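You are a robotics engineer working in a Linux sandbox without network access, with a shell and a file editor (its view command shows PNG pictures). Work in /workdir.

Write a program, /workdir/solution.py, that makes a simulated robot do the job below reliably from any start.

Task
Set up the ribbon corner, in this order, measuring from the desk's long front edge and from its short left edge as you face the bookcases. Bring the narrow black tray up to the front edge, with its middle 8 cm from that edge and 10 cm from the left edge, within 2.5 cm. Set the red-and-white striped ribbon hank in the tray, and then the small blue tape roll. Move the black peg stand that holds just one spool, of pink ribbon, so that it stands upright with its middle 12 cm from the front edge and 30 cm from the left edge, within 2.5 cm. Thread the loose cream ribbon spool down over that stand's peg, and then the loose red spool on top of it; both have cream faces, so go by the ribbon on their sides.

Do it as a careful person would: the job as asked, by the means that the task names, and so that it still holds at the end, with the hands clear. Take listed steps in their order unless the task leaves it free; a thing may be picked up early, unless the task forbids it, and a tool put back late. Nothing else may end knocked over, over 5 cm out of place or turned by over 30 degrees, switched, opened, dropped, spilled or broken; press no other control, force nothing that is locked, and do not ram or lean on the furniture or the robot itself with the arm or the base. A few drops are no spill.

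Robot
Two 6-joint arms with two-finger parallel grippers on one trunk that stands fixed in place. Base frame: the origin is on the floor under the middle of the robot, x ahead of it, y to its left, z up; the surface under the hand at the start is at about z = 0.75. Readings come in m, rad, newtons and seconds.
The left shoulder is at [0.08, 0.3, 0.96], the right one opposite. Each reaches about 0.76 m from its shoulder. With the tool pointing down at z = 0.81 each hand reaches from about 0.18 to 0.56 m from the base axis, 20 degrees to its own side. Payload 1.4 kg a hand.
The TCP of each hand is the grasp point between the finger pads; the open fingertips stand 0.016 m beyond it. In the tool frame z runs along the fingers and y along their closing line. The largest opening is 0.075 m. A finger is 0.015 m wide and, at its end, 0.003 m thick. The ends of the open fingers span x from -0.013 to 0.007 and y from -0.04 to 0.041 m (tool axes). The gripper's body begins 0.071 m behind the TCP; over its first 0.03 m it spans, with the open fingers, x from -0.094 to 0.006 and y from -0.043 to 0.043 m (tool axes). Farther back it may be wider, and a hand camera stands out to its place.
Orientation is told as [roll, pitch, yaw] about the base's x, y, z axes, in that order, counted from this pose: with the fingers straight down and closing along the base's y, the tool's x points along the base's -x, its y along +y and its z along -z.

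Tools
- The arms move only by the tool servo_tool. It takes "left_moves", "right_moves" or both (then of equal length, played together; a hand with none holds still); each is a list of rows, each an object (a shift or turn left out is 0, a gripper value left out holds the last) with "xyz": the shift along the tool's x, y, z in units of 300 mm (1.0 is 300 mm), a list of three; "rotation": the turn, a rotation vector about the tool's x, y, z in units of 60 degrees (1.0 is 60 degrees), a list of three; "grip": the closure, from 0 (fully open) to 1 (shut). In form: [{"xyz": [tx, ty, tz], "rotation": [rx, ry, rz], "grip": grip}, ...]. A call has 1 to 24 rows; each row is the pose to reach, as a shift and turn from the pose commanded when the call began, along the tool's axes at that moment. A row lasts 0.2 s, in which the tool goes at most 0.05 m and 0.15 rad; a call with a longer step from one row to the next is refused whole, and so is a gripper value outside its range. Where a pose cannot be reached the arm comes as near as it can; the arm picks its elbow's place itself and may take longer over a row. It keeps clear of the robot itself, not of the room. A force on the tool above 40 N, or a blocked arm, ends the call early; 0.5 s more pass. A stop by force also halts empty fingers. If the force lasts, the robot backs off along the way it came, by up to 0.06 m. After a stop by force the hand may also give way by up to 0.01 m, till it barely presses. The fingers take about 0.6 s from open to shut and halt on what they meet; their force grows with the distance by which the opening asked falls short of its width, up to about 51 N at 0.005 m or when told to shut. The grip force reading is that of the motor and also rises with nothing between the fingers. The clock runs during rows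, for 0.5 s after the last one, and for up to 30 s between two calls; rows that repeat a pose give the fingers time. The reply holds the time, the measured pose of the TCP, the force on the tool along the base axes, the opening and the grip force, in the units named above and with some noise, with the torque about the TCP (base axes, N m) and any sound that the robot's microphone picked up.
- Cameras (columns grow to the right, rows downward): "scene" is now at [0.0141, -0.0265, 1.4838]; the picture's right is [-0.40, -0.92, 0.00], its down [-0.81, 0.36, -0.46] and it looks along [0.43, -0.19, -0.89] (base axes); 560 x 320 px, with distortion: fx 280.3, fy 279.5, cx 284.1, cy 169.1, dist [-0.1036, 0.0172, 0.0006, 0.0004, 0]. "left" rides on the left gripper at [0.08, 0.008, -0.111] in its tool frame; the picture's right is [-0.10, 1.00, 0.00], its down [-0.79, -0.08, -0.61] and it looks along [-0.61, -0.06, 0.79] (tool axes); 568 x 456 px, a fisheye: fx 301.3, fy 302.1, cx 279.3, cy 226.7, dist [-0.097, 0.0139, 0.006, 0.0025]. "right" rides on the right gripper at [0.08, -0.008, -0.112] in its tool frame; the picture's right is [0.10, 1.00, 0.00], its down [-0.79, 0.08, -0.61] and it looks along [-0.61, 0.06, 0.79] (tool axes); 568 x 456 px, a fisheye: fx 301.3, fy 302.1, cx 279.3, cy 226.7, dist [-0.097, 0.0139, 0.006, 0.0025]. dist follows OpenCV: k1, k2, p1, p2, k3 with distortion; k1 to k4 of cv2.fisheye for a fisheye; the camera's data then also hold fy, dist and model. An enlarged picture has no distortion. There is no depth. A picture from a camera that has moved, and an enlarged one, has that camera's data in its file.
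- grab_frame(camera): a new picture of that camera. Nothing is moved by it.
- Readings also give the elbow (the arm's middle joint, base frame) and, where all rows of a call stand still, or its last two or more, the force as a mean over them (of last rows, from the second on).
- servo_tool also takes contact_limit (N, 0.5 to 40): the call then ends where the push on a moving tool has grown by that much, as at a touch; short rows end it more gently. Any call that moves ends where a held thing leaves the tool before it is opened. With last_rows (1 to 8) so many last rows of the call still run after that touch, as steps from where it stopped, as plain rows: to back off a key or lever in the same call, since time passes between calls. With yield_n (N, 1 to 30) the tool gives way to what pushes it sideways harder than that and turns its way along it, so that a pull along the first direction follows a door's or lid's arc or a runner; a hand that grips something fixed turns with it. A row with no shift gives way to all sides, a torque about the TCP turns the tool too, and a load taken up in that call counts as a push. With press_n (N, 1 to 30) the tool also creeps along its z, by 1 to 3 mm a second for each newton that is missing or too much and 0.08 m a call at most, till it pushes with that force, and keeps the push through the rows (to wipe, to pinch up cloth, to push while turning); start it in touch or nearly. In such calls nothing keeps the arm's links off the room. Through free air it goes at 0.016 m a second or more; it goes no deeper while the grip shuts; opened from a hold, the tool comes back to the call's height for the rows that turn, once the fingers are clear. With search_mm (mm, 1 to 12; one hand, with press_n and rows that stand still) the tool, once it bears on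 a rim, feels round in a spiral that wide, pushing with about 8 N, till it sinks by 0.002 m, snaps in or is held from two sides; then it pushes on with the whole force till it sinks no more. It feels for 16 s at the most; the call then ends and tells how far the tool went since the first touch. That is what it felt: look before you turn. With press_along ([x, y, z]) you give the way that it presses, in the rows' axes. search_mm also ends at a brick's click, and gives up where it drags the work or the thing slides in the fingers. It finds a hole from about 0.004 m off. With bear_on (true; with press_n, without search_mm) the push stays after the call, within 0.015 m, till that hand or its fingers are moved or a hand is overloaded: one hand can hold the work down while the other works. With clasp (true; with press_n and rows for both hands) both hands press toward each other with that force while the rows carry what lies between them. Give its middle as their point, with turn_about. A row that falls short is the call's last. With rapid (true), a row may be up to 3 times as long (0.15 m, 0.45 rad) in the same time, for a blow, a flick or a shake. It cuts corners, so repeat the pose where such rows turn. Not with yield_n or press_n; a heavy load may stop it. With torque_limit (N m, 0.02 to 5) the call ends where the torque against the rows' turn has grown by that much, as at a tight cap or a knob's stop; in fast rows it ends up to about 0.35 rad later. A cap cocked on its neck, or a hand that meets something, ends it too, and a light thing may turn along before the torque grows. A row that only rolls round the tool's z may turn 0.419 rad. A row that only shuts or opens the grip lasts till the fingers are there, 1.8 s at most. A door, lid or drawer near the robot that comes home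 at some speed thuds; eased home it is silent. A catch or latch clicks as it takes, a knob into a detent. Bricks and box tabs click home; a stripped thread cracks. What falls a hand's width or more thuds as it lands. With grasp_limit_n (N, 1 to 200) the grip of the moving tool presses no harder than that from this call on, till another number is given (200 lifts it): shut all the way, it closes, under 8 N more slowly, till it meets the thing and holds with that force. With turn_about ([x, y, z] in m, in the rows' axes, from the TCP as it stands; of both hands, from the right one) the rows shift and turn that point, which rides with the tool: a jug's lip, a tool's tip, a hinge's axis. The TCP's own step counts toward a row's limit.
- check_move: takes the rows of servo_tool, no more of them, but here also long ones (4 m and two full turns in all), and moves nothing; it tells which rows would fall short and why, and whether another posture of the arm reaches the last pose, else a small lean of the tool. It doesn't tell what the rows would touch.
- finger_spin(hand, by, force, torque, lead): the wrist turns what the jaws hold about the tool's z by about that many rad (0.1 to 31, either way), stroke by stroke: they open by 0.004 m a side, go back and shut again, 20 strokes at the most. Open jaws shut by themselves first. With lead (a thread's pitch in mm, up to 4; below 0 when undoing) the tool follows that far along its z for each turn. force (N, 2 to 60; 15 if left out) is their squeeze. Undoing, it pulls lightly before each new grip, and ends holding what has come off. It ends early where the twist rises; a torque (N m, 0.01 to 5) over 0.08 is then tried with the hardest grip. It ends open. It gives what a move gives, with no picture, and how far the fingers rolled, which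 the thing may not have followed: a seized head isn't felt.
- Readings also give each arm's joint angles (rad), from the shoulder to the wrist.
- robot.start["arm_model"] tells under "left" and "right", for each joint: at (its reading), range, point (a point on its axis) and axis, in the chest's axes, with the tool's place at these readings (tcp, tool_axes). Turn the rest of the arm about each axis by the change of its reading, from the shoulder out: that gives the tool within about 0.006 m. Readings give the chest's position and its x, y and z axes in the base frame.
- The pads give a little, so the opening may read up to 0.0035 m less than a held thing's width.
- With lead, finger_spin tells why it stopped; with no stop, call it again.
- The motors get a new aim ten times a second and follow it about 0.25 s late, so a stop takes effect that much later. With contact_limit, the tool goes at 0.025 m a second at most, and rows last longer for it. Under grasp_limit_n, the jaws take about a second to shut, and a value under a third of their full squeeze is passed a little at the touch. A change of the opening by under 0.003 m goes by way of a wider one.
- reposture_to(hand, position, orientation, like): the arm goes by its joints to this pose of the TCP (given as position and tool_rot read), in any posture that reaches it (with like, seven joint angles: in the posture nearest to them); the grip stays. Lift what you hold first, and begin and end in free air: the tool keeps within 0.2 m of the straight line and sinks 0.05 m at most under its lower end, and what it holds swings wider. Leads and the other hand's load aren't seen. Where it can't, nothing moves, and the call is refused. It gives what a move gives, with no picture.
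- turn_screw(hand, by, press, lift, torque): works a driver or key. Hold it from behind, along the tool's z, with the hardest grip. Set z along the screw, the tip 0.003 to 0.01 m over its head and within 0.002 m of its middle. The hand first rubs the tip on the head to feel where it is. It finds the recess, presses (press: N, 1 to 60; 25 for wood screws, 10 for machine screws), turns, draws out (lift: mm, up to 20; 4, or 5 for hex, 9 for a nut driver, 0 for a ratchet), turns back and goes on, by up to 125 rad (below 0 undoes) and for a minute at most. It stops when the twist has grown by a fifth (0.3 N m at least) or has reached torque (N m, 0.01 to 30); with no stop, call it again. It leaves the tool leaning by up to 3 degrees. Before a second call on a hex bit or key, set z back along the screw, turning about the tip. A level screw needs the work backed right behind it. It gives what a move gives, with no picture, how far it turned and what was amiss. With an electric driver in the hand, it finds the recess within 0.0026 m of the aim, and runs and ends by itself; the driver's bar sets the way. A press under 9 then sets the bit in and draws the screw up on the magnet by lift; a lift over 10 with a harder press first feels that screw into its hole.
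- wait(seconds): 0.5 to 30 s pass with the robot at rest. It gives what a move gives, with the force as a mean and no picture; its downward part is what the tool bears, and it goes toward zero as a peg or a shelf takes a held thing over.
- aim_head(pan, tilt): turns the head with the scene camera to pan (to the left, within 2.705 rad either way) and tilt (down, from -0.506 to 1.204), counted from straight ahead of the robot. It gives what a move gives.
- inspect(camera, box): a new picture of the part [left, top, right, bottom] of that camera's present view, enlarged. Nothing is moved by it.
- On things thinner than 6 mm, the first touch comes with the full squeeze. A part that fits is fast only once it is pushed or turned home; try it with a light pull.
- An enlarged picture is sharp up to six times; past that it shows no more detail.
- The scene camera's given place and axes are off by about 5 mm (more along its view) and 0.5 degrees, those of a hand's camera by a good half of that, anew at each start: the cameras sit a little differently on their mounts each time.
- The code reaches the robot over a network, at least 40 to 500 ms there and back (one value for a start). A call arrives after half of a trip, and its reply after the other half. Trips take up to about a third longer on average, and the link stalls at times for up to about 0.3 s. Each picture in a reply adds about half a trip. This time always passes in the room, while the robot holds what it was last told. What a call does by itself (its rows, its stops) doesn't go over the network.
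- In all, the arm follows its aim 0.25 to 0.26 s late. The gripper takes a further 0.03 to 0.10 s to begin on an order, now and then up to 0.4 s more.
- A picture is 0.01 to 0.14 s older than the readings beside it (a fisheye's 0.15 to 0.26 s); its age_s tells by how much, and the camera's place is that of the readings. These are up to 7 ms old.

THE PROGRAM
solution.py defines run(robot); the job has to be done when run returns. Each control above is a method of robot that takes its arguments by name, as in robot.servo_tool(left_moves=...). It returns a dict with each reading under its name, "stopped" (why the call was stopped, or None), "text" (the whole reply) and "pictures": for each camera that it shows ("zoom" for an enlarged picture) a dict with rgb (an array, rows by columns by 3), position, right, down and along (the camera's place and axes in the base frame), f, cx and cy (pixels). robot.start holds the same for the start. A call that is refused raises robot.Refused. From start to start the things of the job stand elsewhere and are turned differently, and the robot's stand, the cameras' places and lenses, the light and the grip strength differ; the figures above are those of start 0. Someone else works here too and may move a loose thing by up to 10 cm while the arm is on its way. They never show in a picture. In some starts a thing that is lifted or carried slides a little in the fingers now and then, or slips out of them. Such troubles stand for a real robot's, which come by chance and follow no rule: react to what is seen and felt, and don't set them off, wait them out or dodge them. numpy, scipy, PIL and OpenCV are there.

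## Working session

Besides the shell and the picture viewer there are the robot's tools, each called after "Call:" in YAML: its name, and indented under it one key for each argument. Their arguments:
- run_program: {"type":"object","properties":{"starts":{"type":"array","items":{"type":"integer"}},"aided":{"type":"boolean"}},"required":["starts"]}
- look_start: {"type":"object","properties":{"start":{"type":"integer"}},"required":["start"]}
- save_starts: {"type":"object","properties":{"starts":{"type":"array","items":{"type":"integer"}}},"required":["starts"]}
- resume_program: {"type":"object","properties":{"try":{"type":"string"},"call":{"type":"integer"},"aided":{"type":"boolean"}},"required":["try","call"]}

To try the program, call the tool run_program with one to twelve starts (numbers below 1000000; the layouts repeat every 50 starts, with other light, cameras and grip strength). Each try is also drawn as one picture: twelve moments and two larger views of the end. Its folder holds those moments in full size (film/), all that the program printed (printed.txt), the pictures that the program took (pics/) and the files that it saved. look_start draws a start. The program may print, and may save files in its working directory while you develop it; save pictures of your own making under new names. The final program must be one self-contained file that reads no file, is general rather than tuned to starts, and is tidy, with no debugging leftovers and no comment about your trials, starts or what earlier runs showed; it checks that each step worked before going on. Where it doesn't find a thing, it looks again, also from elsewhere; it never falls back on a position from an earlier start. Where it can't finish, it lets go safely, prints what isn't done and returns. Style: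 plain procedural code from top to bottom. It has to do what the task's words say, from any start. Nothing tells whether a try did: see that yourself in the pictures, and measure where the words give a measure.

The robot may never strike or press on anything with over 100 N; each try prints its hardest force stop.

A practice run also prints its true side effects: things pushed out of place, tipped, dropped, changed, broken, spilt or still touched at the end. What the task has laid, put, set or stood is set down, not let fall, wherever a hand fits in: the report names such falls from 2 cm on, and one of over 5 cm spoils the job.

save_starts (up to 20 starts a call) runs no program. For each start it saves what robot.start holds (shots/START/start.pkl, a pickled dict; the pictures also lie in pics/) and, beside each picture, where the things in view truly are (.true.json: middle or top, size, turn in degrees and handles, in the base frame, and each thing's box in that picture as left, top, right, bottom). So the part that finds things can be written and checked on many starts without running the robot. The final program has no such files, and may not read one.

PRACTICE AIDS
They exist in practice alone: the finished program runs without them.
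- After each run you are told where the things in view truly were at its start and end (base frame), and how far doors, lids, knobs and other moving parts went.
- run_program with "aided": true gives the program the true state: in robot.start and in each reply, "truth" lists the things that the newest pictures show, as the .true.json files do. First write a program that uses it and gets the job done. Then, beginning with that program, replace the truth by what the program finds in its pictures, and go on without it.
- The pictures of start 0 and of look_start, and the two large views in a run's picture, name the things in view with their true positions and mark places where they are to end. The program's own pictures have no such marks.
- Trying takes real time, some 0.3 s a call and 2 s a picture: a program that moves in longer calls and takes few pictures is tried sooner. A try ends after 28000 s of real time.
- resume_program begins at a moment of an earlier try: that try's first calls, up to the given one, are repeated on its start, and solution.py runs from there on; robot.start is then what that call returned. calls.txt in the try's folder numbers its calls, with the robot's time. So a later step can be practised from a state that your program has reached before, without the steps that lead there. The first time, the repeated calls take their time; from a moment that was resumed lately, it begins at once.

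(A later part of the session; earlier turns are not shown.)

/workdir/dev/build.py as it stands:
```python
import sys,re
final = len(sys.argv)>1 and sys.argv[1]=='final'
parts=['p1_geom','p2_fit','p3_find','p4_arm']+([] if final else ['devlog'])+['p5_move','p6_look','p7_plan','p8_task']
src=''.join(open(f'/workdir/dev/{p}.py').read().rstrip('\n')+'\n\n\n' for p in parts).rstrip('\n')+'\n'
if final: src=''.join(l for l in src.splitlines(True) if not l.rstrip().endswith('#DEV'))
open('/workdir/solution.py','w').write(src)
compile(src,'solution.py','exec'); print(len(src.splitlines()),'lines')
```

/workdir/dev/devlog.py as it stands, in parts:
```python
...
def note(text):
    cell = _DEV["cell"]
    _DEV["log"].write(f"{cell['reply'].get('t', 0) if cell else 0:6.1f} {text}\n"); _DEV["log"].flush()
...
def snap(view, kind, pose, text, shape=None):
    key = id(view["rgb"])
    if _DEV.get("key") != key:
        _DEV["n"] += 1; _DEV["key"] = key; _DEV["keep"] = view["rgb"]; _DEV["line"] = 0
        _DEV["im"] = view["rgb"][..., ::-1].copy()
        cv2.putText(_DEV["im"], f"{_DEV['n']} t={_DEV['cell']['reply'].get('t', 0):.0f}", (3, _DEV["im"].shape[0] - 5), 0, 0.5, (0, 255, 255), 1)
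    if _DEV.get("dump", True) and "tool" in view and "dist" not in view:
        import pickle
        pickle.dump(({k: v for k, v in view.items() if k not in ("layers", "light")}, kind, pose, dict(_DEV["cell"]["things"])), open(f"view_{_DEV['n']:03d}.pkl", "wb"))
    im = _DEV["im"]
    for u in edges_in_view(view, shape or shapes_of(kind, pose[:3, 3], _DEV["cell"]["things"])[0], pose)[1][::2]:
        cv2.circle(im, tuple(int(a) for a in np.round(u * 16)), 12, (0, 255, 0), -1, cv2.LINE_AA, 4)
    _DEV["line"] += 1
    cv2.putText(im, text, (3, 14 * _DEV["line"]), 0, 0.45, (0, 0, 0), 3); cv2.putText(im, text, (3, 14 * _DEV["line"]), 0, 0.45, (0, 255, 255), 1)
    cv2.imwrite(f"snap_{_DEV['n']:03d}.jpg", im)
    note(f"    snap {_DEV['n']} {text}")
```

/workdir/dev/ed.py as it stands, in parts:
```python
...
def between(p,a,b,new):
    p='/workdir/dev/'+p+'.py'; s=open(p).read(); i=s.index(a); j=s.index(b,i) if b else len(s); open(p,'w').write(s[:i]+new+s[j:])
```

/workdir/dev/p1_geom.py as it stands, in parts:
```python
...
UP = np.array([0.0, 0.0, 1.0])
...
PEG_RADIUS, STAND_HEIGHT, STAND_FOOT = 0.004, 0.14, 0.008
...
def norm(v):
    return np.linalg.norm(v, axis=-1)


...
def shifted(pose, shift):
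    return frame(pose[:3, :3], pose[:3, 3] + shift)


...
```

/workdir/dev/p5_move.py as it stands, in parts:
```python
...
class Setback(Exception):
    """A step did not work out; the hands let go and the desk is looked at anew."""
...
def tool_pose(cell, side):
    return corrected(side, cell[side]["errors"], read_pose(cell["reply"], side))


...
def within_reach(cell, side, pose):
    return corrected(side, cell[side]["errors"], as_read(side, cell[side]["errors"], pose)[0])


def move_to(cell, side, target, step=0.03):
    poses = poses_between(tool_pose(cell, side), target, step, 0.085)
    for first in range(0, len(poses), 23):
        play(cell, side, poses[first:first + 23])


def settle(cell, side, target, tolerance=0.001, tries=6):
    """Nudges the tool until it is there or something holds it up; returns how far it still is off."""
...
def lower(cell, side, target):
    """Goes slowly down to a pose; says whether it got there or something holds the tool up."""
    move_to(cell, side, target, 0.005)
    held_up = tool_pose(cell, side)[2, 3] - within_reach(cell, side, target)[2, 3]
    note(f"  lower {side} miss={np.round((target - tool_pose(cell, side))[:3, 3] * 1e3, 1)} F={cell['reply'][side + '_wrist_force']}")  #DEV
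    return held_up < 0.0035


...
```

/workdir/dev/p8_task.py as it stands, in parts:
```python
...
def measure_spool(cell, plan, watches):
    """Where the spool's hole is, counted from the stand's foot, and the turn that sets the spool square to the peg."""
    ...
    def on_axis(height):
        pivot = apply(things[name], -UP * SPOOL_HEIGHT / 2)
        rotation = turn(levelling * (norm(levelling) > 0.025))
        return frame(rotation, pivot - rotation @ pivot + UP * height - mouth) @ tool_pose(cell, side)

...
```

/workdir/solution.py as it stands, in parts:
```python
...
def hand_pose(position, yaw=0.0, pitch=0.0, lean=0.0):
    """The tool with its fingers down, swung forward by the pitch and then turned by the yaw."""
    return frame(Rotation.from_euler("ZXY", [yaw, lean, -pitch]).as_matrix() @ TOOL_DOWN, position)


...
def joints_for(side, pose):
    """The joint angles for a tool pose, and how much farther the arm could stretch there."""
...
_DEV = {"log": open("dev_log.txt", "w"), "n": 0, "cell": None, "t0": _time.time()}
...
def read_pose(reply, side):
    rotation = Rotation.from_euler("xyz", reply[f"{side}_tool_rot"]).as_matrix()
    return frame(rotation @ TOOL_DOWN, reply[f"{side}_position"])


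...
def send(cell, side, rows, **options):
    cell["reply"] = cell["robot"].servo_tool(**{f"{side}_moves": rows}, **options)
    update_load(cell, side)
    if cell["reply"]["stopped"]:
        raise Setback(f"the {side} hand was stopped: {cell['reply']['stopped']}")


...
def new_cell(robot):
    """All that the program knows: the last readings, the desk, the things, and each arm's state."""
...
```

```bash
cd /workdir && cat dev/p2_fit.py; grep -v "tilt \[.*rows\|  = \|rel \|look left\|look right\|mount\|snap" runs/020_start0/dev_log.txt | head -150
```

```text
# ---------------------------------------------------------------- shapes and their edges

DARK, RED, BLUE, CREAM = range(4)


def prepared(picture):
    """The picture with its colours measured against the white desk, as four layers."""
    view = dict(picture)
    rgb = cv2.GaussianBlur(picture["rgb"].astype(np.float32), (0, 0), 0.7)
    thinned = rgb[::4, ::4].reshape(-1, 3)
    light = thinned.mean(1)
    bright = thinned[light >= 0.6 * np.percentile(light, 90)]
    tint = bright / np.maximum(bright.mean(1, keepdims=True), 1.0)
    plain = norm(tint - np.median(tint, axis=0))
    view["white"] = np.maximum(np.median(bright[plain <= np.median(plain)], axis=0), 1.0)
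    r, g, b = np.moveaxis(rgb / view["white"], -1, 0)
    view["light"] = ((r + g + b) / 3).astype(np.float32)
    view["layers"] = np.stack([1 - view["light"], r - g, b - r, r - (g + b) / 2], -1).astype(np.float32)
    view["hidden"] = np.full(r.shape, view.get("model") == "fisheye", np.uint8)
    cv2.circle(view["hidden"], (int(view["cx"]), int(view["cy"])), int(0.95 * min(view["f"], 1000)), 0, -1)
    return view


def edge_rows(points, outward, along, layer):
    """One row for each edge point: its place, the way out of the coloured side, the edge's run."""
    return np.column_stack([points, outward, along, np.full(len(points), layer)])


def silhouette(vertices, eye, spacing, layer):
    """The outline of a convex body as seen from the eye."""
    ahead = unit(vertices.mean(0) - eye)
    rays = (vertices - eye) @ turn_onto(UP, ahead)
    flat = rays[:, :2] / np.maximum(rays[:, 2:], 1e-3)
    loop = vertices[cv2.convexHull((flat * 1000).astype(np.float32), returnPoints=False).ravel()]
    runs = np.roll(loop, -1, axis=0) - loop
    lengths = norm(np.cross(runs, ahead))
    ends = np.cumsum(lengths)
    stations = np.arange(spacing / 2, ends[-1], spacing)
    which = np.searchsorted(ends, stations)
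    points = loop[which] + runs[which] * (1 - (ends[which] - stations) / lengths[which])[:, None]
    return edge_rows(points, points - vertices.mean(0), unit(runs[which]), layer)


def circle_edges(radius, z, count, layer, sense=1.0):
    points = ring(radius, z, count)
    radial = points * [1, 1, 0] / radius
    return edge_rows(points, sense * radial, np.cross(UP, radial), layer)


def tray_edges(eye):
    half = TRAY_SIZE / 2
    levels = [(-half[2], TRAY_UNDER), (0.3 * TRAY_UNDER - half[2], 0.3 * TRAY_UNDER), (TRAY_UNDER - half[2], 0.0),
              (half[2] - TRAY_LIP, 0.0), (half[2], TRAY_LIP)]
    body = [rounded_outline(half[0] - inset, half[1] - inset, TRAY_CORNER - inset, z) for z, inset in levels]
    return silhouette(np.vstack(body), eye, 0.003, DARK)


def roll_edges(eye):
    top = ROLL_HEIGHT / 2 * (1 if eye[2] > 0 else -1)
    body = np.vstack([ring(ROLL_RADIUS, top), ring(ROLL_RADIUS, -top)])
    return np.vstack([silhouette(body, eye, 0.0015, BLUE), circle_edges(ROLL_BORE, top, 40, BLUE, -1.0)])


def hank_edges(eye, slant=STRIPE_SLANT):
    core = HANK_SIZE / 2 - HANK_ROUNDING
    ball = np.vstack([ring(np.cos(a), np.sin(a), 16) for a in np.radians(np.arange(-75, 76, 30))])
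    outline = silhouette(np.sign(ball) * core + ball * HANK_ROUNDING, eye, 0.001, RED)
    band = (outline[:, 0] - slant * outline[:, 1] - STRIPE_START) / STRIPE_WIDTH
    rows = [outline[(np.abs(band % 2 - 0.5) < 0.35) & (band > 0) | (band > 6.2)]]
    girth = [(y, s * HANK_SIZE[2] / 2, 0, s) for y in np.linspace(-core[1], core[1], 7) for s in (-1, 1)]
    girth += [(s * HANK_SIZE[1] / 2, z, s, 0) for z in np.linspace(-core[2], core[2], 3) for s in (-1, 1)]
    y, z, normal_y, normal_z = np.array(girth).T
    normals = np.column_stack([0 * y, normal_y, normal_z])
    for index in range(7):
        points = np.column_stack([STRIPE_START + index * STRIPE_WIDTH + slant * y, y, z])
        outward = np.tile([1.0 if index % 2 else -1.0, 0, 0], (len(y), 1))
        along = unit(np.cross(normals, [1.0, -slant, 0]))
        seen = (np.sum(normals * unit(eye - points), 1) > 0.25) & (np.abs(points[:, 0]) < core[0] + 0.001)
        rows.append(edge_rows(points, outward, along, RED)[seen])
    return np.vstack(rows)


def spool_edges(eye):
    top = SPOOL_HEIGHT / 2 * (1 if eye[2] > 0 else -1)
    return np.vstack([circle_edges(SPOOL_RADIUS, top, 96, CREAM), circle_edges(SPOOL_BORE, top, 24, DARK)])


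def whole_spool_edges(eye):
    under = circle_edges(SPOOL_RADIUS, -SPOOL_HEIGHT / 2 * np.sign(eye[2]), 96, CREAM)
    return np.vstack([spool_edges(eye), under[np.sum(under[:, 3:6] * unit(eye - under[:, :3]), 1) > -0.1]])


def bare_stand_edges(eye, threaded=0):
    """The foot's near edge, and the peg above the pink spool and those threaded on top of it."""
    across = unit(np.cross(UP, eye))
    heights = np.linspace(0.045 + threaded * SPOOL_HEIGHT, STAND_HEIGHT - 0.004, 24)
    rows = [edge_rows(heights[:, None] * UP + s * PEG_RADIUS * across, np.tile(s * across, (24, 1)),
                      np.tile(UP, (24, 1)), DARK) for s in (-1, 1)]
    tip, foot = circle_edges(PEG_RADIUS, STAND_HEIGHT, 24, DARK), circle_edges(SPOOL_RADIUS, 0.0, 72, DARK)
    beyond = -1.0 if eye[2] > STAND_HEIGHT else 1.0
    return np.vstack(rows + [tip[beyond * (tip[:, 3:6] @ unit(eye * [1, 1, 0])) > 0.3],
                             foot[np.sum(foot[:, 3:6] * unit(eye - foot[:, :3]), 1) > 0.2]])


def stand_edges(eye):
    return np.vstack([bare_stand_edges(eye), circle_edges(SPOOL_RADIUS, STACK_BASE, 72, CREAM)])


def finger_edges(side):
    """The outline of the wide open fingers and of the gripper's body, as the hand's own camera sees it."""
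    outer = np.array([[6.0, 41.0, 13.0], [6.0, 44.5, -8.0], [6.0, 47.0, -16.0], [6.0, 60.5, -48.0]]) / 1000
    inner = np.array([[-7.1, 38.2, 16.0], [-19.3, 38.2, 2.0], [-48.2, 40.1, -30.0]]) / 1000
    body = np.array([[4.0, 0.0, -73.1], [4.0, 14.0 if side == "right" else -14.0, -73.1]]) / 1000
    lines = [(body, UP)] + [(line * [1, s, 1], out) for s in (-1, 1) for line, out in ((outer, [0, s, 0]), (inner, [-1, 0, 0]))]
    return np.vstack([edge_rows(np.linspace(a, b, 12, endpoint=False), np.tile(out, (12, 1)), np.tile(unit(b - a), (12, 1)), DARK)
                      for line, out in lines for a, b in zip(line, line[1:])])


def upper_part(shape):
    """What shows of a shape that lies in the tray."""
    def edges(eye):
        rows = shape(eye)
        return rows[rows[:, 2] > 0.002]
    return edges


# ---------------------------------------------------------------- fitting a shape to a picture

def edges_in_view(view, shape, pose):
    """The shape's visible edge points: places, pixels, outward normals in the picture, layers."""
    rows = shape(apply(inverse(pose), view["position"]))
    points = apply(pose, rows[:, :3])
    pixels = project(view, points)
    outward = project(view, points + 1e-4 * unit(rows[:, 3:6]) @ pose[:3, :3].T) - pixels
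    along = unit(project(view, points + 1e-4 * rows[:, 6:9] @ pose[:3, :3].T) - pixels)
    normals = along[:, ::-1] * [1, -1]
    normals *= np.sign(np.sum(normals * outward, 1, keepdims=True))
    seen = in_picture(view, pixels)
    index = np.round(pixels[seen]).astype(int)
    seen[seen] = view["hidden"][index[:, 1], index[:, 0]] == 0
    return points[seen], pixels[seen], normals[seen], rows[seen, 9].astype(int)


def edge_strength(fall, layers):
    """How well a fall in the four layers suits each point's kind of edge; 1 is a clear edge."""
    kind = layers.reshape((-1,) + (1,) * (fall.ndim - 2))
    faint = np.hypot(fall[..., DARK] / 0.012, fall[..., CREAM] / 0.006)
    return np.select([kind == DARK, kind == RED, kind == BLUE],
                     [fall[..., DARK] / 0.04, fall[..., RED] / 0.035, fall[..., BLUE] / 0.025], faint)


def measure_edges(view, pixels, normals, layers, reach):
    """For each edge point the distance to the picture's edge along its normal, and that edge's strength."""
    steps = np.arange(-np.ceil(reach) - 1.5, np.ceil(reach) + 1.6, 0.5)
    along = normals[:, ::-1] * [1, -1]
    spots = pixels[:, None] + steps[None, :, None] * normals[:, None]
    profile = np.mean([sample(view["layers"], spots + s * along[:, None]) for s in (-1.0, 0.0, 1.0)], axis=0)
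    strength = edge_strength((profile[:, :-4] - profile[:, 4:]) / 2, layers)
    steps = steps[3:-3]
    middle = strength[:, 1:-1]
    peaks = np.where((middle >= strength[:, :-2]) & (middle > strength[:, 2:]), np.maximum(middle, 0), 0)
    best = np.argmax(np.sqrt(peaks) * np.exp(-0.7 * (steps / reach) ** 2), axis=1)
    rows = np.arange(len(best))
    before, peak, after = (strength[rows, best + k] for k in range(3))
    fine = np.clip(0.5 * (before - after) / np.minimum(before - 2 * peak + after, -1e-6), -1, 1)
    return steps[best] + 0.5 * fine, peaks[rows, best]


def pixels_per_metre(view, point):
    across = unit(np.cross(point - view["position"], view["down"]))
    return norm(project(view, point + 1e-3 * across) - project(view, point)) / 1e-3


def fit(view, shape, guess, reach=0.004, tilt=0.08, height=0.02, depth=0.05, spin=0.3):
    """Moves a shape until its edges lie on the picture's.

    Tilt, height, depth and spin say how far it may stray from the guess. Returns the pose, the share
    of the shape's edges that the picture confirms, and the pose's covariance (turn, then shift).
    """
    pose = guess
    scale = pixels_per_metre(view, guess[:3, 3])
    ray = unit(guess[:3, 3] - view["position"])
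    prior = np.diag([tilt, tilt, spin, 0.1, 0.1, height]) ** 2
    prior = np.linalg.inv(prior)
    prior[3:, 3:] += np.outer(ray, ray) / depth ** 2
    share, covariance = 0.0, np.linalg.inv(prior)
    for span in np.maximum(reach * scale * np.array([1, 1, 0.7, 0.5, 0.3, 0.2, 0.1, 0.1]), 2.0):
        points, pixels, normals, layers = edges_in_view(view, shape, pose)
        if len(points) < 12:
            return pose, 0.0, covariance
        gap, strength = measure_edges(view, pixels, normals, layers, span)
        trust = np.clip(strength - 0.3, 0, 1)
        lever = points - pose[:3, 3]
        motions = [np.cross(axis, lever) for axis in np.eye(3)] + list(np.eye(3))
        slopes = np.column_stack([np.sum((project(view, points + 1e-5 * m) - pixels) * normals, 1) / 1e-5
                                  for m in motions])
        strayed = np.concatenate([turn_vector(pose[:3, :3] @ guess[:3, :3].T), pose[:3, 3] - guess[:3, 3]])
        step = np.zeros(6)
        for width in np.geomspace(span, max(0.2 * span, 0.5), 5):
            weight = trust / (1 + ((gap - slopes @ step) / width) ** 2) ** 2
            covariance = np.linalg.inv(slopes.T @ (slopes * weight[:, None]) + prior)
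            step = covariance @ (slopes.T @ (weight * gap) - prior @ strayed)
        pose = frame(turn(step[:3]) @ pose[:3, :3], pose[:3, 3] + step[3:])
        close = np.abs(gap - slopes @ step) < max(0.7, 0.00035 * scale)
        share = np.mean(close & (strength > 0.6))
    return pose, share, covariance


def slide_to_match(view, shape, guesses, reach):
    """Tries each guess at every shift across the line of sight and returns the best match."""
    centre = guesses[0][:3, 3]
    scale = pixels_per_metre(view, centre)
    shrink = min(1.0, 1000.0 / scale)
    small = cv2.resize(view["layers"], None, fx=shrink, fy=shrink, interpolation=cv2.INTER_AREA)
    small = cv2.GaussianBlur(small, (0, 0), 0.8)
    span = int(reach * scale * shrink) + 1
    falls = [np.pad(-np.gradient(small, axis=axis), ((span, span + 1), (span, span + 1), (0, 0))) for axis in (1, 0)]
    best_score, best = -1.0, guesses[0]
    for guess in guesses:
        _, pixels, normals, layers = edges_in_view(view, shape, guess)
        if len(pixels) < 12:
            continue
        corners = np.round((pixels + 0.5) * shrink - 0.5).astype(int)
        score = np.zeros((2 * span + 1, 2 * span + 1), np.float32)
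        for (u, v), normal, layer in zip(corners, normals, layers):
            window = (slice(v, v + 2 * span + 1), slice(u, u + 2 * span + 1))
            fall = normal[0] * falls[0][window] + normal[1] * falls[1][window]
            score += np.tanh(np.maximum(edge_strength(fall[None], layer[None])[0], 0) / 2) * (0.4 if layer == CREAM else 1)
        score /= len(pixels)
        if score.max() > best_score:
            shift = (np.array(np.unravel_index(np.argmax(score), score.shape))[::-1] - span) / shrink
            ray = sight_line(view, project(view, guess[:3, 3]) + shift)
            before = guess[:3, 3] - view["position"]
            best_score, best = score.max(), frame(guess[:3, :3], view["position"] + ray * norm(before))
    return best


 440.1 desk raw [0.2929 0.1997] -0.004 closer (array([0.3907, 0.1986]), np.float64(-0.009))
 440.1   redness 0.790428102016449
 440.1   redness -0.02674771100282669
 440.1 STEP cream spool
 440.1  plan cream spool: cost 2.97 right pick [ 0.514 -0.242  0.77  -1.309 -0.28   0.   ] place [ 0.409 -0.103  0.801 -1.309 -0.28   0.   ] width 0.068
 440.1  travel left to [ 0.369  0.015  0.992 -1.309  0.785  0.   ] z=0.992 stops=2 cost=0.42
 452.7  travel right to [ 0.514 -0.242  0.83  -1.309 -0.28   0.   ] z=0.921 stops=2 cost=0.26
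 466.9   settle right n=1 miss=[-0.1 -0.7 -0.7] twist=0.2
 466.9   over rim: miss [-1.1 -0.6  0.4]
 469.3   lower right miss=[-0.6 -0.1 -0.2] F=[-0.3, 0.3, 1.9]
 471.0   lower right miss=[-0.2  0.5 -0. ] F=[-0.5, -0.1, 1.4]
 471.0   settle right n=0 miss=[-0.2  0.5 -1. ] twist=0.1
 471.0   at grip: seen=True miss [-1.2  0.4  0.5]
 473.5   shut: 0.0668 force 30.1
 475.2    in hand cream spool: [1.2 0.  0.1] rot [ 0.  -0.1  0. ] at [-2.2  0.1  8.4]
 475.2  travel right to [ 0.409 -0.102  0.932 -1.309 -0.283  0.   ] z=0.932 stops=2 cost=0.17
 482.7    left: on stand [ -1.3  -0.8 164. ] axis [-0.1  0.8] stand [ 0.4102 -0.1029  0.7495] shares 0.83 0.88
 482.7    scene: on stand [ -1.2  -4.9 164.2] axis [0.2 0.5] stand [ 0.4119 -0.1031  0.7446] shares 0.78 1.00
 482.7   spool at [ -0.19  -5.15 162.28] (scene z 162.7) force [0.4, 0.0, 1.0]
 485.5   settle right n=1 miss=[-0.8  0.2 -0.1] twist=0.1
 485.5    left: on stand [ -0.7   4.4 149.8] axis [-0.1  0.6] stand [ 0.4103 -0.1028  0.7495] shares 0.85 0.89
 485.5    scene: on stand [ -2.9   1.1 153.1] axis [0.8 0.4] stand [ 0.4119 -0.1031  0.7446] shares 0.92 1.00
 485.5   spool at [  0.45   0.11 147.81] (scene z 147.8) force [0.5, -0.3, 1.4]
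 490.7   settle right n=3 miss=[ 0.  -0.2  0.6] twist=0.2
 490.7    left: on stand [ -1.6   4.5 144.5] axis [0.  0.5] stand [ 0.4103 -0.1027  0.7495] shares 0.86 0.89
 490.7    scene: on stand [ -4.7   1.7 149. ] axis [1.2 0.2] stand [ 0.4119 -0.1031  0.7446] shares 0.93 1.00
 490.7   spool at [ -0.59   0.54 142.58] (scene z 142.5) force [2.2, 0.1, -0.5]
 497.2   settle right n=4 miss=[-2.  -0.4 -0.4] twist=0.7
 497.2    left: on stand [  0.9   5.7 147.2] axis [-0.6  0.2] stand [ 0.4103 -0.1027  0.7495] shares 0.89 0.88
 497.2    scene: on stand [ -2.1   2.4 151.5] axis [0.5 0. ] stand [ 0.4119 -0.1031  0.7446] shares 0.91 1.00
 497.2   spool at [  2.04   1.29 145.13] (scene z 145.1) force [-1.0, -0.5, 0.2]
 503.7   settle right n=4 miss=[-1.3 -0.8 -0. ] twist=0.4
 503.7    left: on stand [ -0.1   5.1 145.8] axis [-0.9  0.2] stand [ 0.4104 -0.1028  0.7495] shares 0.90 0.88
 503.7    scene: on stand [ -2.8   1.9 149.8] axis [ 0.2 -0. ] stand [ 0.4119 -0.1031  0.7446] shares 0.92 1.00
 503.7   spool at [  1.02   0.81 143.69] (scene z 143.7) force [1.5, 0.3, -0.2]
 510.1   settle right n=4 miss=[-0.2  0.3 -0.2] twist=0.0
 510.1    left: on stand [ -1.    4.2 146.5] axis [-0.9  0.1] stand [ 0.4105 -0.1028  0.7495] shares 0.86 0.93
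 510.1    scene: on stand [ -3.7   0.8 150.4] axis [ 0.2 -0. ] stand [ 0.4119 -0.1031  0.7446] shares 0.94 1.00
 510.1   spool at [  0.14  -0.24 144.38] (scene z 144.3) force [-1.0, 0.2, -0.3]
 513.1   lower right miss=[-1.7 -1.1 -7.4] F=[2.2, -0.1, 4.5]
 513.1    left: on stand [  0.5   5.1 142.8] axis [-1.3 -0.3] stand [ 0.4106 -0.1024  0.7495] shares 0.88 0.88
 513.1    scene: on stand [ -2.3   1.6 147. ] axis [-0.1 -0.4] stand [ 0.4119 -0.1027  0.7446] shares 0.92 1.00
 513.1   spool at [  1.77   0.51 140.56] (scene z 140.5) force [2.2, -0.1, 4.5]
 516.1    left: on stand [ -1.1   4.5 146.4] axis [-0.7 -0.1] stand [ 0.4105 -0.1023  0.7495] shares 0.86 0.90
 516.1    scene: on stand [ -3.8   1.2 150.6] axis [ 0.3 -0.3] stand [ 0.4119 -0.1028  0.7446] shares 0.94 1.00
 516.1   spool at [  0.06   0.14 144.34] (scene z 144.5) force [0.7, 0.4, -2.1]
 518.7   settle right n=1 miss=[0.2 0.2 0.7] twist=0.1
 518.7    left: on stand [ -1.4   4.5 149.5] axis [-0.8 -0. ] stand [ 0.4106 -0.1026  0.7495] shares 0.86 0.91
 518.7    scene: on stand [ -4.3   1.  153.7] axis [ 0.4 -0.2] stand [ 0.4119 -0.1028  0.7446] shares 0.93 1.00
 518.7   spool at [ -0.25  -0.09 147.41] (scene z 147.2) force [-0.4, 0.8, -2.7]
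 525.3   settle right n=4 miss=[-1.6  0.   0.5] twist=0.3
 525.3    left: on stand [  0.3   4.6 145.6] axis [-1.  0.] stand [ 0.4106 -0.1025  0.7495] shares 0.90 0.89
 525.3    scene: on stand [ -2.5   1.1 149.6] axis [ 0.1 -0.2] stand [ 0.4119 -0.1029  0.7446] shares 0.94 1.00
 525.3   spool at [  1.51  -0.05 143.42] (scene z 143.3) force [2.4, 1.0, -1.4]
 530.4   settle right n=3 miss=[0.1 0.1 0.3] twist=0.2
 530.4    left: on stand [ -1.1   4.  146.2] axis [-1. -0.] stand [ 0.4106 -0.1025  0.7495] shares 0.86 0.90
 530.4    scene: on stand [ -4.    0.6 150.4] axis [ 0.1 -0.2] stand [ 0.4119 -0.1028  0.7446] shares 0.96 1.00
 530.4   spool at [  0.09  -0.51 144.07] (scene z 143.9) force [-4.0, -1.0, -0.4]
 533.4   lower right miss=[-1.8 -1.1 -7.5] F=[0.3, -0.6, 3.9]
 533.4    left: on stand [  1.    5.  142.9] axis [-1.5 -0.3] stand [ 0.4108 -0.1023  0.7495] shares 0.88 0.92
 533.4    scene: on stand [ -2.1   1.5 147.3] axis [-0.3 -0.5] stand [ 0.4119 -0.1027  0.7446] shares 0.93 1.00
 533.4   spool at [  2.25   0.33 140.66] (scene z 140.3) force [0.3, -0.6, 3.9]
 536.4    left: on stand [ -2.8   4.2 144.8] axis [-0.6 -0.2] stand [ 0.4107 -0.1024  0.7495] shares 0.86 0.91
 536.4    scene: on stand [ -6.    0.9 149.5] axis [ 0.5 -0.5] stand [ 0.4119 -0.1027  0.7446] shares 0.93 1.00
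 536.4   spool at [ -1.63  -0.29 142.62] (scene z 142.5) force [-0.1, -0.5, -2.7]
 542.9   settle right n=4 miss=[-0.2 -0.5 -0.1] twist=0.3
 542.9    left: on stand [ -0.2   4.3 150.9] axis [-0.8  0. ] stand [ 0.4107 -0.1023  0.7495] shares 0.88 0.90
 542.9    scene: on stand [ -3.3   0.8 155.3] axis [ 0.5 -0.1] stand [ 0.4119 -0.1027  0.7446] shares 0.96 1.00
 542.9   spool at [  1.08  -0.42 148.78] (scene z 148.4) force [1.9, 0.7, 1.3]
 549.4   settle right n=4 miss=[1.7 0.2 0.2] twist=0.4
 549.4    left: on stand [ -3.    3.9 145.5] axis [-0.4  0.1] stand [ 0.4107 -0.1024  0.7495] shares 0.88 0.92
 549.4    scene: on stand [ -6.5   0.6 150.3] axis [ 0.9 -0.1] stand [ 0.4119 -0.1027  0.7446] shares 0.92 1.00
 549.4   spool at [ -1.85  -0.7  143.28] (scene z 142.9) force [0.9, -0.3, -1.9]
 552.0   settle right n=1 miss=[-0.3 -0.3  0.1] twist=0.0
 552.0    left: on stand [ -1.    5.2 146.5] axis [-0.5  0.1] stand [ 0.4107 -0.1023  0.7495] shares 0.88 0.91
 552.0    scene: on stand [ -3.9   1.6 150.7] axis [ 0.7 -0.1] stand [ 0.4119 -0.1027  0.7446] shares 0.95 1.00
 552.0   spool at [  0.26   0.44 144.28] (scene z 144.0) force [-4.9, -1.8, -1.1]
 555.0   lower right miss=[-2.4 -2.  -7.7] F=[3.2, 0.4, 4.9]
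 555.0    left: on stand [  0.7   6.5 143. ] axis [-1.  -0.6] stand [ 0.411  -0.102   0.7495] shares 0.89 0.89
 555.0    scene: on stand [ -2.2   2.8 147.1] axis [ 0.2 -0.8] stand [ 0.412  -0.1021  0.7446] shares 0.93 1.00
 555.0   spool at [  2.01   1.64 140.64] (scene z 140.5) force [3.2, 0.4, 4.9]
 558.0    left: on stand [ -1.    5.9 146.4] axis [-0.3 -0.3] stand [ 0.4108 -0.1018  0.7495] shares 0.88 0.89
 558.0    scene: on stand [ -3.7   2.4 150.4] axis [ 0.8 -0.5] stand [ 0.412  -0.1024  0.7446] shares 0.92 1.00
 558.0   spool at [  0.18   1.3  144.22] (scene z 144.2) force [-1.4, 0.8, -2.0]
 560.6   settle right n=1 miss=[-0.4 -0.2  0.3] twist=0.3
 560.6    left: on stand [ -0.8   5.1 149.9] axis [-0.4 -0. ] stand [ 0.4108 -0.1019  0.7495] shares 0.85 0.89
 560.6    scene: on stand [ -3.9   1.6 154.3] axis [ 0.8 -0.3] stand [ 0.412  -0.1024  0.7446] shares 0.91 1.00
 560.6   spool at [  0.4    0.46 147.81] (scene z 147.5) force [0.2, -0.2, -2.2]
 563.2   settle right n=1 miss=[-0.2 -0.2 -0.6] twist=0.2
 563.2    left: on stand [ -1.4   4.9 146.9] axis [-0.5 -0.1] stand [ 0.4108 -0.102   0.7495] shares 0.87 0.90
 563.2    scene: on stand [ -4.4   1.5 151.1] axis [ 0.6 -0.3] stand [ 0.412  -0.1024  0.7446] shares 0.95 1.00
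 563.2   spool at [ -0.22   0.29 144.68] (scene z 144.4) force [2.3, 0.6, 0.0]
 566.2   lower right miss=[ 0.1  0.1 -2.8] F=[-1.5, -0.4, 1.5]
 566.2    left: on stand [ -1.3   4.7 138.2] axis [-1.  -0.2] stand [ 0.4107 -0.1017  0.7495] shares 0.84 0.90
 566.2    scene: on stand [ -4.6   1.4 142.6] axis [ 0.3 -0.4] stand [ 0.412  -0.1024  0.7446] shares 0.90 1.00
 566.2   spool at [ -0.11   0.22 135.88] (scene z 135.5) force [-1.5, -0.4, 1.5]
 569.0   settle right n=1 miss=[0.  0.1 0.7] twist=0.1
 570.5   settle right n=1 miss=[-0.9 -0.1 -0.3] twist=0.1
 572.0   settle right n=1 miss=[ 0.3 -0.2 -0.8] twist=0.1
 573.5   settle right n=1 miss=[-0.3  0.   0.1] twist=0.1
 575.0   settle right n=1 miss=[ 0.6 -0.  -0.3] twist=0.0
 576.5   settle right n=1 miss=[-0.9 -0.2  0.4] twist=0.0
 582.2  travel left to [ 0.33  0.43  0.92 -0.   -0.    0.  ] z=0.990 stops=2 cost=0.41
 588.7  travel right to [ 0.33 -0.43  0.92 -0.   -0.    0.  ] z=0.920 stops=2 cost=0.31
 593.0 STEP red spool
 593.0  plan red spool: cost 3.02 right pick [ 0.408 -0.204  0.77  -1.309 -0.35   0.   ] place [ 0.409 -0.102  0.824 -1.309 -0.35   0.   ] width 0.068
 593.0  travel left to [ 0.369  0.016  0.992 -1.309  0.785  0.   ] z=0.992 stops=2 cost=0.42
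 602.4  travel right to [ 0.408 -0.204  0.83  -1.309 -0.35   0.   ] z=0.921 stops=2 cost=0.24
 615.9   settle right n=1 miss=[-0.3  0.1  0. ] twist=0.1
 615.9   over rim: miss [-0.4  0.  -0.1]
 618.2   lower right miss=[ 1.  -0.5  0.2] F=[0.2, -0.7, 2.4]
 619.9   lower right miss=[ 3.  -0.2  1.7] F=[-2.4, 1.0, 1.6]
 621.3   settle right n=1 miss=[-1.7  0.1 -0.1] twist=0.4
 621.3   at grip: seen=True miss [-0.2 -1.2 -0.3]
 623.4   shut: 0.0665 force 34.2
 625.1    in hand red spool: [ 1.2  0.  -0. ] rot [ 0.  -0.2 -0. ] at [-1.1  0.2  8.4]
 625.1  travel right to [ 0.41  -0.103  0.932 -1.309 -0.35   0.   ] z=0.932 stops=2 cost=0.10
 630.8    left: on stand [ -0.8   2.6 164.2] axis [-0.4  2.6] stand [ 0.4106 -0.1022  0.7485] shares 0.70 0.95
 630.8    scene: on stand [ -0.7  -5.1 164.4] axis [-0.7  1.2] stand [ 0.4125 -0.1025  0.7433] shares 0.87 1.00
 630.8   spool at [  1.39  -5.74 161.08] (scene z 161.2) force [-4.5, -0.7, -0.5]
 634.9   settle right n=2 miss=[0.4 0.1 1.4] twist=0.7
 634.9    left: on stand [ -2.7   7.6 149.4] axis [0.8 0.8] stand [ 0.4106 -0.1022  0.7485] shares 0.67 0.97
 634.9    scene: on stand [ -3.    0.7 150.6] axis [ 0.5 -0.5] stand [ 0.4125 -0.1025  0.7433] shares 0.85 1.00
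 634.9   spool at [ -0.76   0.07 146.1 ] (scene z 147.0) force [-3.1, -0.5, -1.4]
 641.3   settle right n=4 miss=[-0.8 -0.5 -1. ] twist=0.0
 641.3    left: on stand [ -1.4   8.5 148.1] axis [0.9 0.7] stand [ 0.4107 -0.1021  0.7485] shares 0.70 0.97
 641.3    scene: on stand [ -2.4   1.6 150.1] axis [ 0.7 -0.6] stand [ 0.4125 -0.1025  0.7433] shares 0.88 1.00
 641.3   spool at [  0.61   0.79 144.62] (scene z 145.4) force [-3.7, -0.6, -1.2]
 647.8   settle right n=4 miss=[-0.4  0.4 -0.5] twist=0.1
 647.8    left: on stand [ -2.1   8.  147.5] axis [0.8 0.8] stand [ 0.4107 -0.1019  0.7485] shares 0.70 0.98
 647.8    scene: on stand [ -3.2   1.6 149.9] axis [ 0.6 -0.7] stand [ 0.4125 -0.1025  0.7433] shares 0.87 1.00
 647.8   spool at [ -0.21   0.75 144.3 ] (scene z 145.2) force [0.7, 0.4, -1.6]
 654.3   settle right n=4 miss=[-0.9 -0.5  0.6] twist=0.2
 654.3    left: on stand [ -1.5   9.1 147.1] axis [0.9 0.5] stand [ 0.4108 -0.1019  0.7485] shares 0.74 0.97
 654.3    scene: on stand [ -2.2   1.6 148.7] axis [ 0.4 -0.7] stand [ 0.4125 -0.1025  0.7433] shares 0.88 1.00
 654.3   spool at [  0.65   0.87 143.42] (scene z 144.3) force [3.4, 0.9, -0.4]
 660.8   settle right n=4 miss=[-0.3 -0.3  0.3] twist=0.2
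 660.8    left: on stand [ -1.8   8.6 147.9] axis [0.9 0.4] stand [ 0.4107 -0.1019  0.7485] shares 0.76 0.95
 660.8    scene: on stand [ -2.2   0.9 149.1] axis [ 0.3 -0.6] stand [ 0.4125 -0.1025  0.7433] shares 0.87 1.00
 660.8   spool at [  0.45   0.15 144.09] (scene z 144.9) force [-0.2, 0.4, 0.5]
 663.8   lower right miss=[ 0.3  0.2 -0.2] F=[0.1, 0.2, 0.5]
 663.8    left: on stand [ -2.3   6.5 136.2] axis [0.5 0.8] stand [ 0.4107 -0.1018  0.7485] shares 0.66 0.98
 663.8    scene: on stand [ -3.6   0.7 138.6] axis [ 0.5 -0.6] stand [ 0.4125 -0.1025  0.7433] shares 0.85 1.00
 663.8   spool at [ -0.58  -0.19 132.96] (scene z 133.7) force [0.1, 0.2, 0.5]
 666.6   settle right n=1 miss=[0.6 0.2 0.1] twist=0.2
 668.1   settle right n=1 miss=[-0.  -0.2 -0.7] twist=0.1
 669.6   settle right n=1 miss=[-0.5 -0.3  0.7] twist=0.1
 671.1   settle right n=1 miss=[-0.2 -0.3 -0.4] twist=0.1
 672.6   settle right n=1 miss=[0.8 0.4 2. ] twist=0.4
 674.1   settle right n=1 miss=[ 0.6 -0.3 -1.1] twist=0.2
```

```bash
cd /workdir && cat > /tmp/e.py <<'EOF'
exec(open('dev/ed.py').read())
between('p5_move', 'def lower(cell', '# ---------------------------------------------------------------- keeping clear', '''def lower(cell, side, target, step=0.003):
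    """Goes down to a pose in short steps, each taking out the last one's miss; says whether nothing held it up."""
    target = within_reach(cell, side, target)
    drop = max(tool_pose(cell, side)[2, 3] - target[2, 3], 0.0)
    for height in np.linspace(drop, 0.0, int(drop / step) + 2)[1:]:
        move_to(cell, side, shifted(target, UP * height))
        note(f"  lower {side} {height * 1e3:.1f} miss={np.round((shifted(target, UP * height) - tool_pose(cell, side))[:3, 3] * 1e3, 1)} F={cell['reply'][side + '_wrist_force']}")  #DEV
        if tool_pose(cell, side)[2, 3] - target[2, 3] > height + 0.0035:
            return False
    return True


''')
between('p8_task', '    for _ in range(5):\n        for attempt in range(6):', '    else:\n        raise Setback(f"the {name} does not go onto the peg")', '''    for _ in range(10):
        settle(cell, side, on_axis(STAND_HEIGHT + 0.014), 0.002, 2)
        mouth, levelling = measure_spool(cell, plan, watches)
        lower(cell, side, on_axis(STAND_HEIGHT + 0.003))
        mouth, levelling = measure_spool(cell, plan, watches)
        if norm(mouth[:2]) < 0.0012:
            lower(cell, side, on_axis(STAND_HEIGHT - 0.007))
            mouth, levelling = measure_spool(cell, plan, watches)
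            if mouth[2] < STAND_HEIGHT - 0.003 and norm(mouth[:2]) < 0.0025:
                break
''')
EOF
cat dev/ed.py; python3 /tmp/e.py && sed -i 's/_DEV.get("dump", True)/_DEV.get("dump", False)/' dev/devlog.py && python3 dev/build.py && sed -n '/^def thread(/,/^# ---/p' dev/p8_task.py
```

```text
def sub(p,a,b,n=1):
    p='/workdir/dev/'+p+'.py'; s=open(p).read(); assert a in s,(p,a); open(p,'w').write(s.replace(a,b) if n==0 else s.replace(a,b,n))
def between(p,a,b,new):
    p='/workdir/dev/'+p+'.py'; s=open(p).read(); i=s.index(a); j=s.index(b,i) if b else len(s); open(p,'w').write(s[:i]+new+s[j:])
1600 lines
def thread(cell, plan, watches):
    """Lines the held spool up with the peg as two cameras see them, and lowers it to its seat."""
    name, side, things = plan["name"], plan["side"], cell["things"]
    seat = seat_pose(cell, name)[2, 3] - SPOOL_HEIGHT / 2 - DESK_Z

    def on_axis(height):
        pivot = apply(things[name], -UP * SPOOL_HEIGHT / 2)
        rotation = turn(levelling * (norm(levelling) > 0.025))
        return frame(rotation, pivot - rotation @ pivot + UP * height - mouth) @ tool_pose(cell, side)

    travel(cell, side, shifted(plan["goal"], UP * (STAND_HEIGHT - seat + 0.022)) @ inverse(cell[side]["load"][name]))
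    mouth, levelling = measure_spool(cell, plan, watches)
    for _ in range(10):
        settle(cell, side, on_axis(STAND_HEIGHT + 0.014), 0.002, 2)
        mouth, levelling = measure_spool(cell, plan, watches)
        lower(cell, side, on_axis(STAND_HEIGHT + 0.003))
        mouth, levelling = measure_spool(cell, plan, watches)
        if norm(mouth[:2]) < 0.0012:
            lower(cell, side, on_axis(STAND_HEIGHT - 0.007))
            mouth, levelling = measure_spool(cell, plan, watches)
            if mouth[2] < STAND_HEIGHT - 0.003 and norm(mouth[:2]) < 0.0025:
                break
    else:
        raise Setback(f"the {name} does not go onto the peg")
    for target in [on_axis(height) for height in np.linspace(mouth[2], seat + 0.001, 7)[1:]]:
        if settle(cell, side, target, 0.002, 2)[2] < -0.006:
            raise Setback(f"the {name} sticks on the peg")
    release(cell, side, 0.02)
    things[name] = seat_pose(cell, name)
    tool = tool_pose(cell, side)
    move_to(cell, side, shifted(tool, -0.05 * tool[:3, 2]), 0.008)
    move_to(cell, side, shifted(tool, -0.12 * tool[:3, 2]), 0.02)


# ---------------------------------------------------------------- the job
```

Call:
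resume_program:
  try: "018_start0"
  call: 312

```text
start 0: the program ran to its end; ended at 624 s after 132 calls; force stops 0; side effects: none; picture: runs/021_start0/film.png
truly, at the start (base frame, m): ribbon tray middle [0.437, 0.101, 0.758], turned 0.0 degrees; white packing desk middle [0.755, -0.95, 0.375], turned -90.0 degrees; striped ribbon hank middle [0.577, 0.169, 0.757], turned 132.0 degrees; ribbon tray top [0.437, 0.101, 0.754], turned 0.0 degrees; washi tape roll middle [0.48, -0.032, 0.758], turned 129.0 degrees; tall ribbon stand middle [0.563, -0.115, 0.82], turned -112.0 degrees; ribbon spool middle [0.507, -0.239, 0.762], turned -133.0 degrees; ribbon spool middle [0.401, -0.202, 0.762], turned 84.0 degrees; sheet of tissue paper middle [0.405, -0.44, 0.75], its own corners [[0.305, -0.315, 0.75], [0.305, -0.565, 0.75], [0.505, -0.565, 0.75], [0.505, -0.315, 0.75]], 100% lying open; ribbon spool middle [0.563, -0.115, 0.77], turned -112.0 degrees; flat yellow parcel middle [0.703, -0.478, 0.757], turned -32.0 degrees; flat pink parcel middle [0.708, -0.484, 0.764], turned -31.0 degrees; bubble wrap sheet middle [0.699, -0.495, 0.752], turned -90.0 degrees; small filled mailer middle [0.748, -0.477, 0.833], turned -90.0 degrees; crumpled filled mailer middle [0.826, -0.288, 0.85], turned -90.0 degrees
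truly, at the end (base frame, m): ribbon tray middle [0.357, 0.098, 0.758], turned -1.0 degrees; white packing desk middle [0.755, -0.95, 0.375], turned -90.0 degrees; striped ribbon hank middle [0.356, 0.054, 0.761], turned 179.0 degrees; ribbon tray top [0.357, 0.098, 0.754], turned -1.0 degrees; washi tape roll middle [0.357, 0.099, 0.762], turned 130.0 degrees; tall ribbon stand middle [0.401, -0.101, 0.82], turned -111.0 degrees; ribbon spool middle [0.4, -0.101, 0.793], turned -132.0 degrees; ribbon spool middle [0.402, -0.101, 0.816], turned 84.0 degrees; sheet of tissue paper middle [0.405, -0.44, 0.75], its own corners [[0.305, -0.315, 0.75], [0.305, -0.565, 0.75], [0.505, -0.565, 0.75], [0.505, -0.315, 0.75]], 100% lying open; ribbon spool middle [0.401, -0.101, 0.77], turned -111.0 degrees; flat yellow parcel middle [0.703, -0.478, 0.757], turned -32.0 degrees; flat pink parcel middle [0.708, -0.484, 0.764], turned -31.0 degrees; bubble wrap sheet middle [0.699, -0.495, 0.752], turned -90.0 degrees; small filled mailer middle [0.748, -0.477, 0.833], turned -90.0 degrees
The ribbon corner is set up.
```

```bash
cd /workdir && grep "lower\|spool at\|settle\|desk raw\|STEP\|SETB" runs/021_start0/dev_log.txt
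```

```text
 440.1 desk raw [0.2929 0.1997] -0.004 closer (array([0.3907, 0.1986]), np.float64(-0.009))
 440.1 STEP cream spool
 466.4   settle right n=1 miss=[ 0.2 -0.6 -0.9] twist=0.2
 468.4   lower right 8.2 miss=[0.8 0.1 2.3] F=[-6.6, 0.3, 0.9]
 469.7   lower right 5.5 miss=[0.7 0.4 1.1] F=[0.0, 0.5, 0.2]
 471.0   lower right 2.7 miss=[-1.  -0.7 -0.6] F=[7.1, -0.9, -0.4]
 472.3   lower right 0.0 miss=[0.6 0.1 0.4] F=[0.7, -0.6, 1.3]
 473.6   lower right 10.9 miss=[-0.6 -0.4 -1.2] F=[-5.9, 0.0, -0.2]
 474.9   lower right 8.2 miss=[-0.7  0.6 -0.8] F=[-5.5, 0.2, 0.4]
 476.2   lower right 5.4 miss=[-0.2 -0.6 -0.3] F=[0.3, 0.0, 1.7]
 477.5   lower right 2.7 miss=[1.3 0.9 0.7] F=[-1.6, 0.2, 2.1]
 478.8   lower right 0.0 miss=[ 0.  -0.4  1.5] F=[-5.4, 0.2, 1.1]
 478.8   settle right n=0 miss=[ 0.  -0.4  0.5] twist=0.2
 490.3   spool at [ -0.46  -3.62 162.87] (scene z 162.8) force [-1.6, -0.9, 1.0]
 492.9   settle right n=1 miss=[-0.1  0.2  0.5] twist=0.3
 492.9   spool at [ -0.26  -0.36 153.26] (scene z 153.0) force [0.5, -0.4, 0.4]
 495.5   lower right 7.7 miss=[-0.7 -0.2 -0.8] F=[0.8, -0.6, 0.6]
 496.8   lower right 5.1 miss=[0.9 0.  0.9] F=[1.2, -0.6, 1.1]
 498.1   lower right 2.6 miss=[ 0.5 -0.7  0.1] F=[-0.5, -0.5, 0.6]
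 499.4   lower right 0.0 miss=[-0.3 -0.2 -0.5] F=[-0.2, -0.3, 0.8]
 499.4   spool at [  0.23   0.69 143.32] (scene z 143.2) force [-0.2, -0.3, 0.8]
 502.0   lower right 7.7 miss=[-0.7 -0.7 -1. ] F=[0.4, 0.2, 0.6]
 503.3   lower right 5.2 miss=[0.9 0.3 1.6] F=[-0.2, 0.1, 1.2]
 504.6   lower right 2.6 miss=[-0.4 -0.7 -0.3] F=[-1.4, -0.1, 0.1]
 505.9   lower right 0.0 miss=[-0.4  0.1  0.1] F=[0.4, 0.2, 1.6]
 505.9   spool at [ -0.2    0.56 132.63] (scene z 132.3) force [0.4, 0.2, 1.6]
 508.6   settle right n=1 miss=[0.8 0.  0.1] twist=0.1
 510.1   settle right n=1 miss=[-0.6 -0.3 -0.1] twist=0.0
 511.6   settle right n=1 miss=[0.7 0.1 0.1] twist=0.0
 513.1   settle right n=1 miss=[ 0.2 -0.4 -0.6] twist=0.2
 514.6   settle right n=1 miss=[ 0.4 -0.  -0.5] twist=0.3
 516.1   settle right n=1 miss=[-0.1 -0.1  0.3] twist=0.3
 533.9 STEP red spool
 556.4   settle right n=1 miss=[ 0.2 -0.2 -0.3] twist=0.2
 558.3   lower right 7.8 miss=[1.2 0.1 1.3] F=[-3.6, 0.3, 0.7]
 559.6   lower right 5.2 miss=[-2.  -0.6 -0.2] F=[-0.3, -0.1, 1.1]
 561.0   lower right 2.6 miss=[2.  0.2 0.4] F=[-1.6, 0.0, 0.9]
 562.2   lower right 0.0 miss=[-0.3 -0.3  0.1] F=[-3.0, -0.6, 1.5]
 563.6   lower right 11.1 miss=[-0.9  0.3 -1.2] F=[0.0, 0.6, 1.7]
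 564.9   lower right 8.3 miss=[ 1.6 -0.5  1. ] F=[-2.6, -0.9, 1.4]
 566.2   lower right 5.6 miss=[-0.6  0.2 -0.4] F=[1.0, 0.2, 1.4]
 567.5   lower right 2.8 miss=[-0.4 -0.2 -1.5] F=[-0.8, 0.4, 1.3]
 568.8   lower right 0.0 miss=[ 1.1 -0.5  1.3] F=[-1.4, 0.3, 1.3]
 568.8   settle right n=0 miss=[ 1.1 -0.5  0.3] twist=0.4
 578.3   spool at [  0.74  -4.61 159.86] (scene z 160.1) force [-3.5, -2.4, -1.2]
 580.9   settle right n=1 miss=[0.9 0.2 1.1] twist=0.3
 580.9   spool at [ -1.15   0.21 152.49] (scene z 153.2) force [-3.3, 0.2, -0.2]
 583.5   lower right 7.1 miss=[ 0.8  0.3 -0.4] F=[-2.4, -0.4, -0.3]
 584.8   lower right 4.7 miss=[-0.9 -0.7  0.7] F=[-3.5, -0.6, -1.0]
 586.1   lower right 2.4 miss=[-0.8 -0.5 -1.5] F=[-0.8, 0.2, 0.0]
 587.4   lower right 0.0 miss=[-1.3 -0.1 -2.2] F=[2.4, 0.4, 1.2]
 587.4   spool at [  0.28   0.69 144.45] (scene z 143.9) force [2.4, 0.4, 1.2]
 589.9   lower right 8.6 miss=[ 1.  -0.5  0.9] F=[0.4, -0.1, 1.2]
 591.2   lower right 5.7 miss=[ 0.6 -0.  -0.1] F=[-1.2, 0.3, 0.9]
 592.5   lower right 2.9 miss=[-0.1 -0.5 -0.2] F=[0.7, 1.7, 0.5]
 593.8   lower right 0.0 miss=[-0.  -0.   0.1] F=[2.1, 1.6, 1.4]
 593.8   spool at [  0.16   0.72 133.51] (scene z 134.4) force [2.1, 1.6, 1.4]
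 596.6   settle right n=1 miss=[-0.5 -0.7 -0.3] twist=0.1
 598.1   settle right n=1 miss=[ 0.9  0.4 -0. ] twist=0.1
 599.6   settle right n=1 miss=[ 0.3 -0.2  0.5] twist=0.3
 601.1   settle right n=1 miss=[-0.1 -0.3 -0.6] twist=0.2
 602.6   settle right n=1 miss=[ 0.6  0.1 -0.2] twist=0.3
 604.1   settle right n=1 miss=[-1.2 -0.1  0.3] twist=0.3
```

```bash
cd /workdir && cat >> solution.py <<'EOF'


def run(robot):
    cell = new_cell(robot); _DEV["cell"] = cell
    side = "right"
    move_to(cell, side, shifted(tool_pose(cell, side), UP * 0.1))
    move_to(cell, side, hand_pose([0.409, -0.16, 0.99], -1.309, -0.28))
    move_to(cell, side, hand_pose([0.409, -0.16, 0.97], -1.309, -0.28))
    def show(tag, ref):
        r = read_pose(cell["reply"], side)
        print(tag, np.round((r[:3, 3] - ref) * 1e3, 1), np.round(np.degrees(joints_for(side, r)[0] - j0), 2), cell["reply"][side + "_wrist_force"])
    R = read_pose(cell["reply"], side); ref = R[:3, 3].copy(); j0 = joints_for(side, R)[0]
    for k in range(6):
        send(cell, side, [{"xyz": [0, 0, 0]}] * 2); show("still", ref)
    for d, n in ((0.0025, 12), (0.0003, 12), (0.0025, 8)):
        for k in range(n):
            step = R[:3, :3].T @ (-UP * d)
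            ref = ref - UP * d
            send(cell, side, [{"xyz": (step / 0.3).tolist()}] * 2); show(f"down {d}", ref)
EOF
```

```text
(no output)
```

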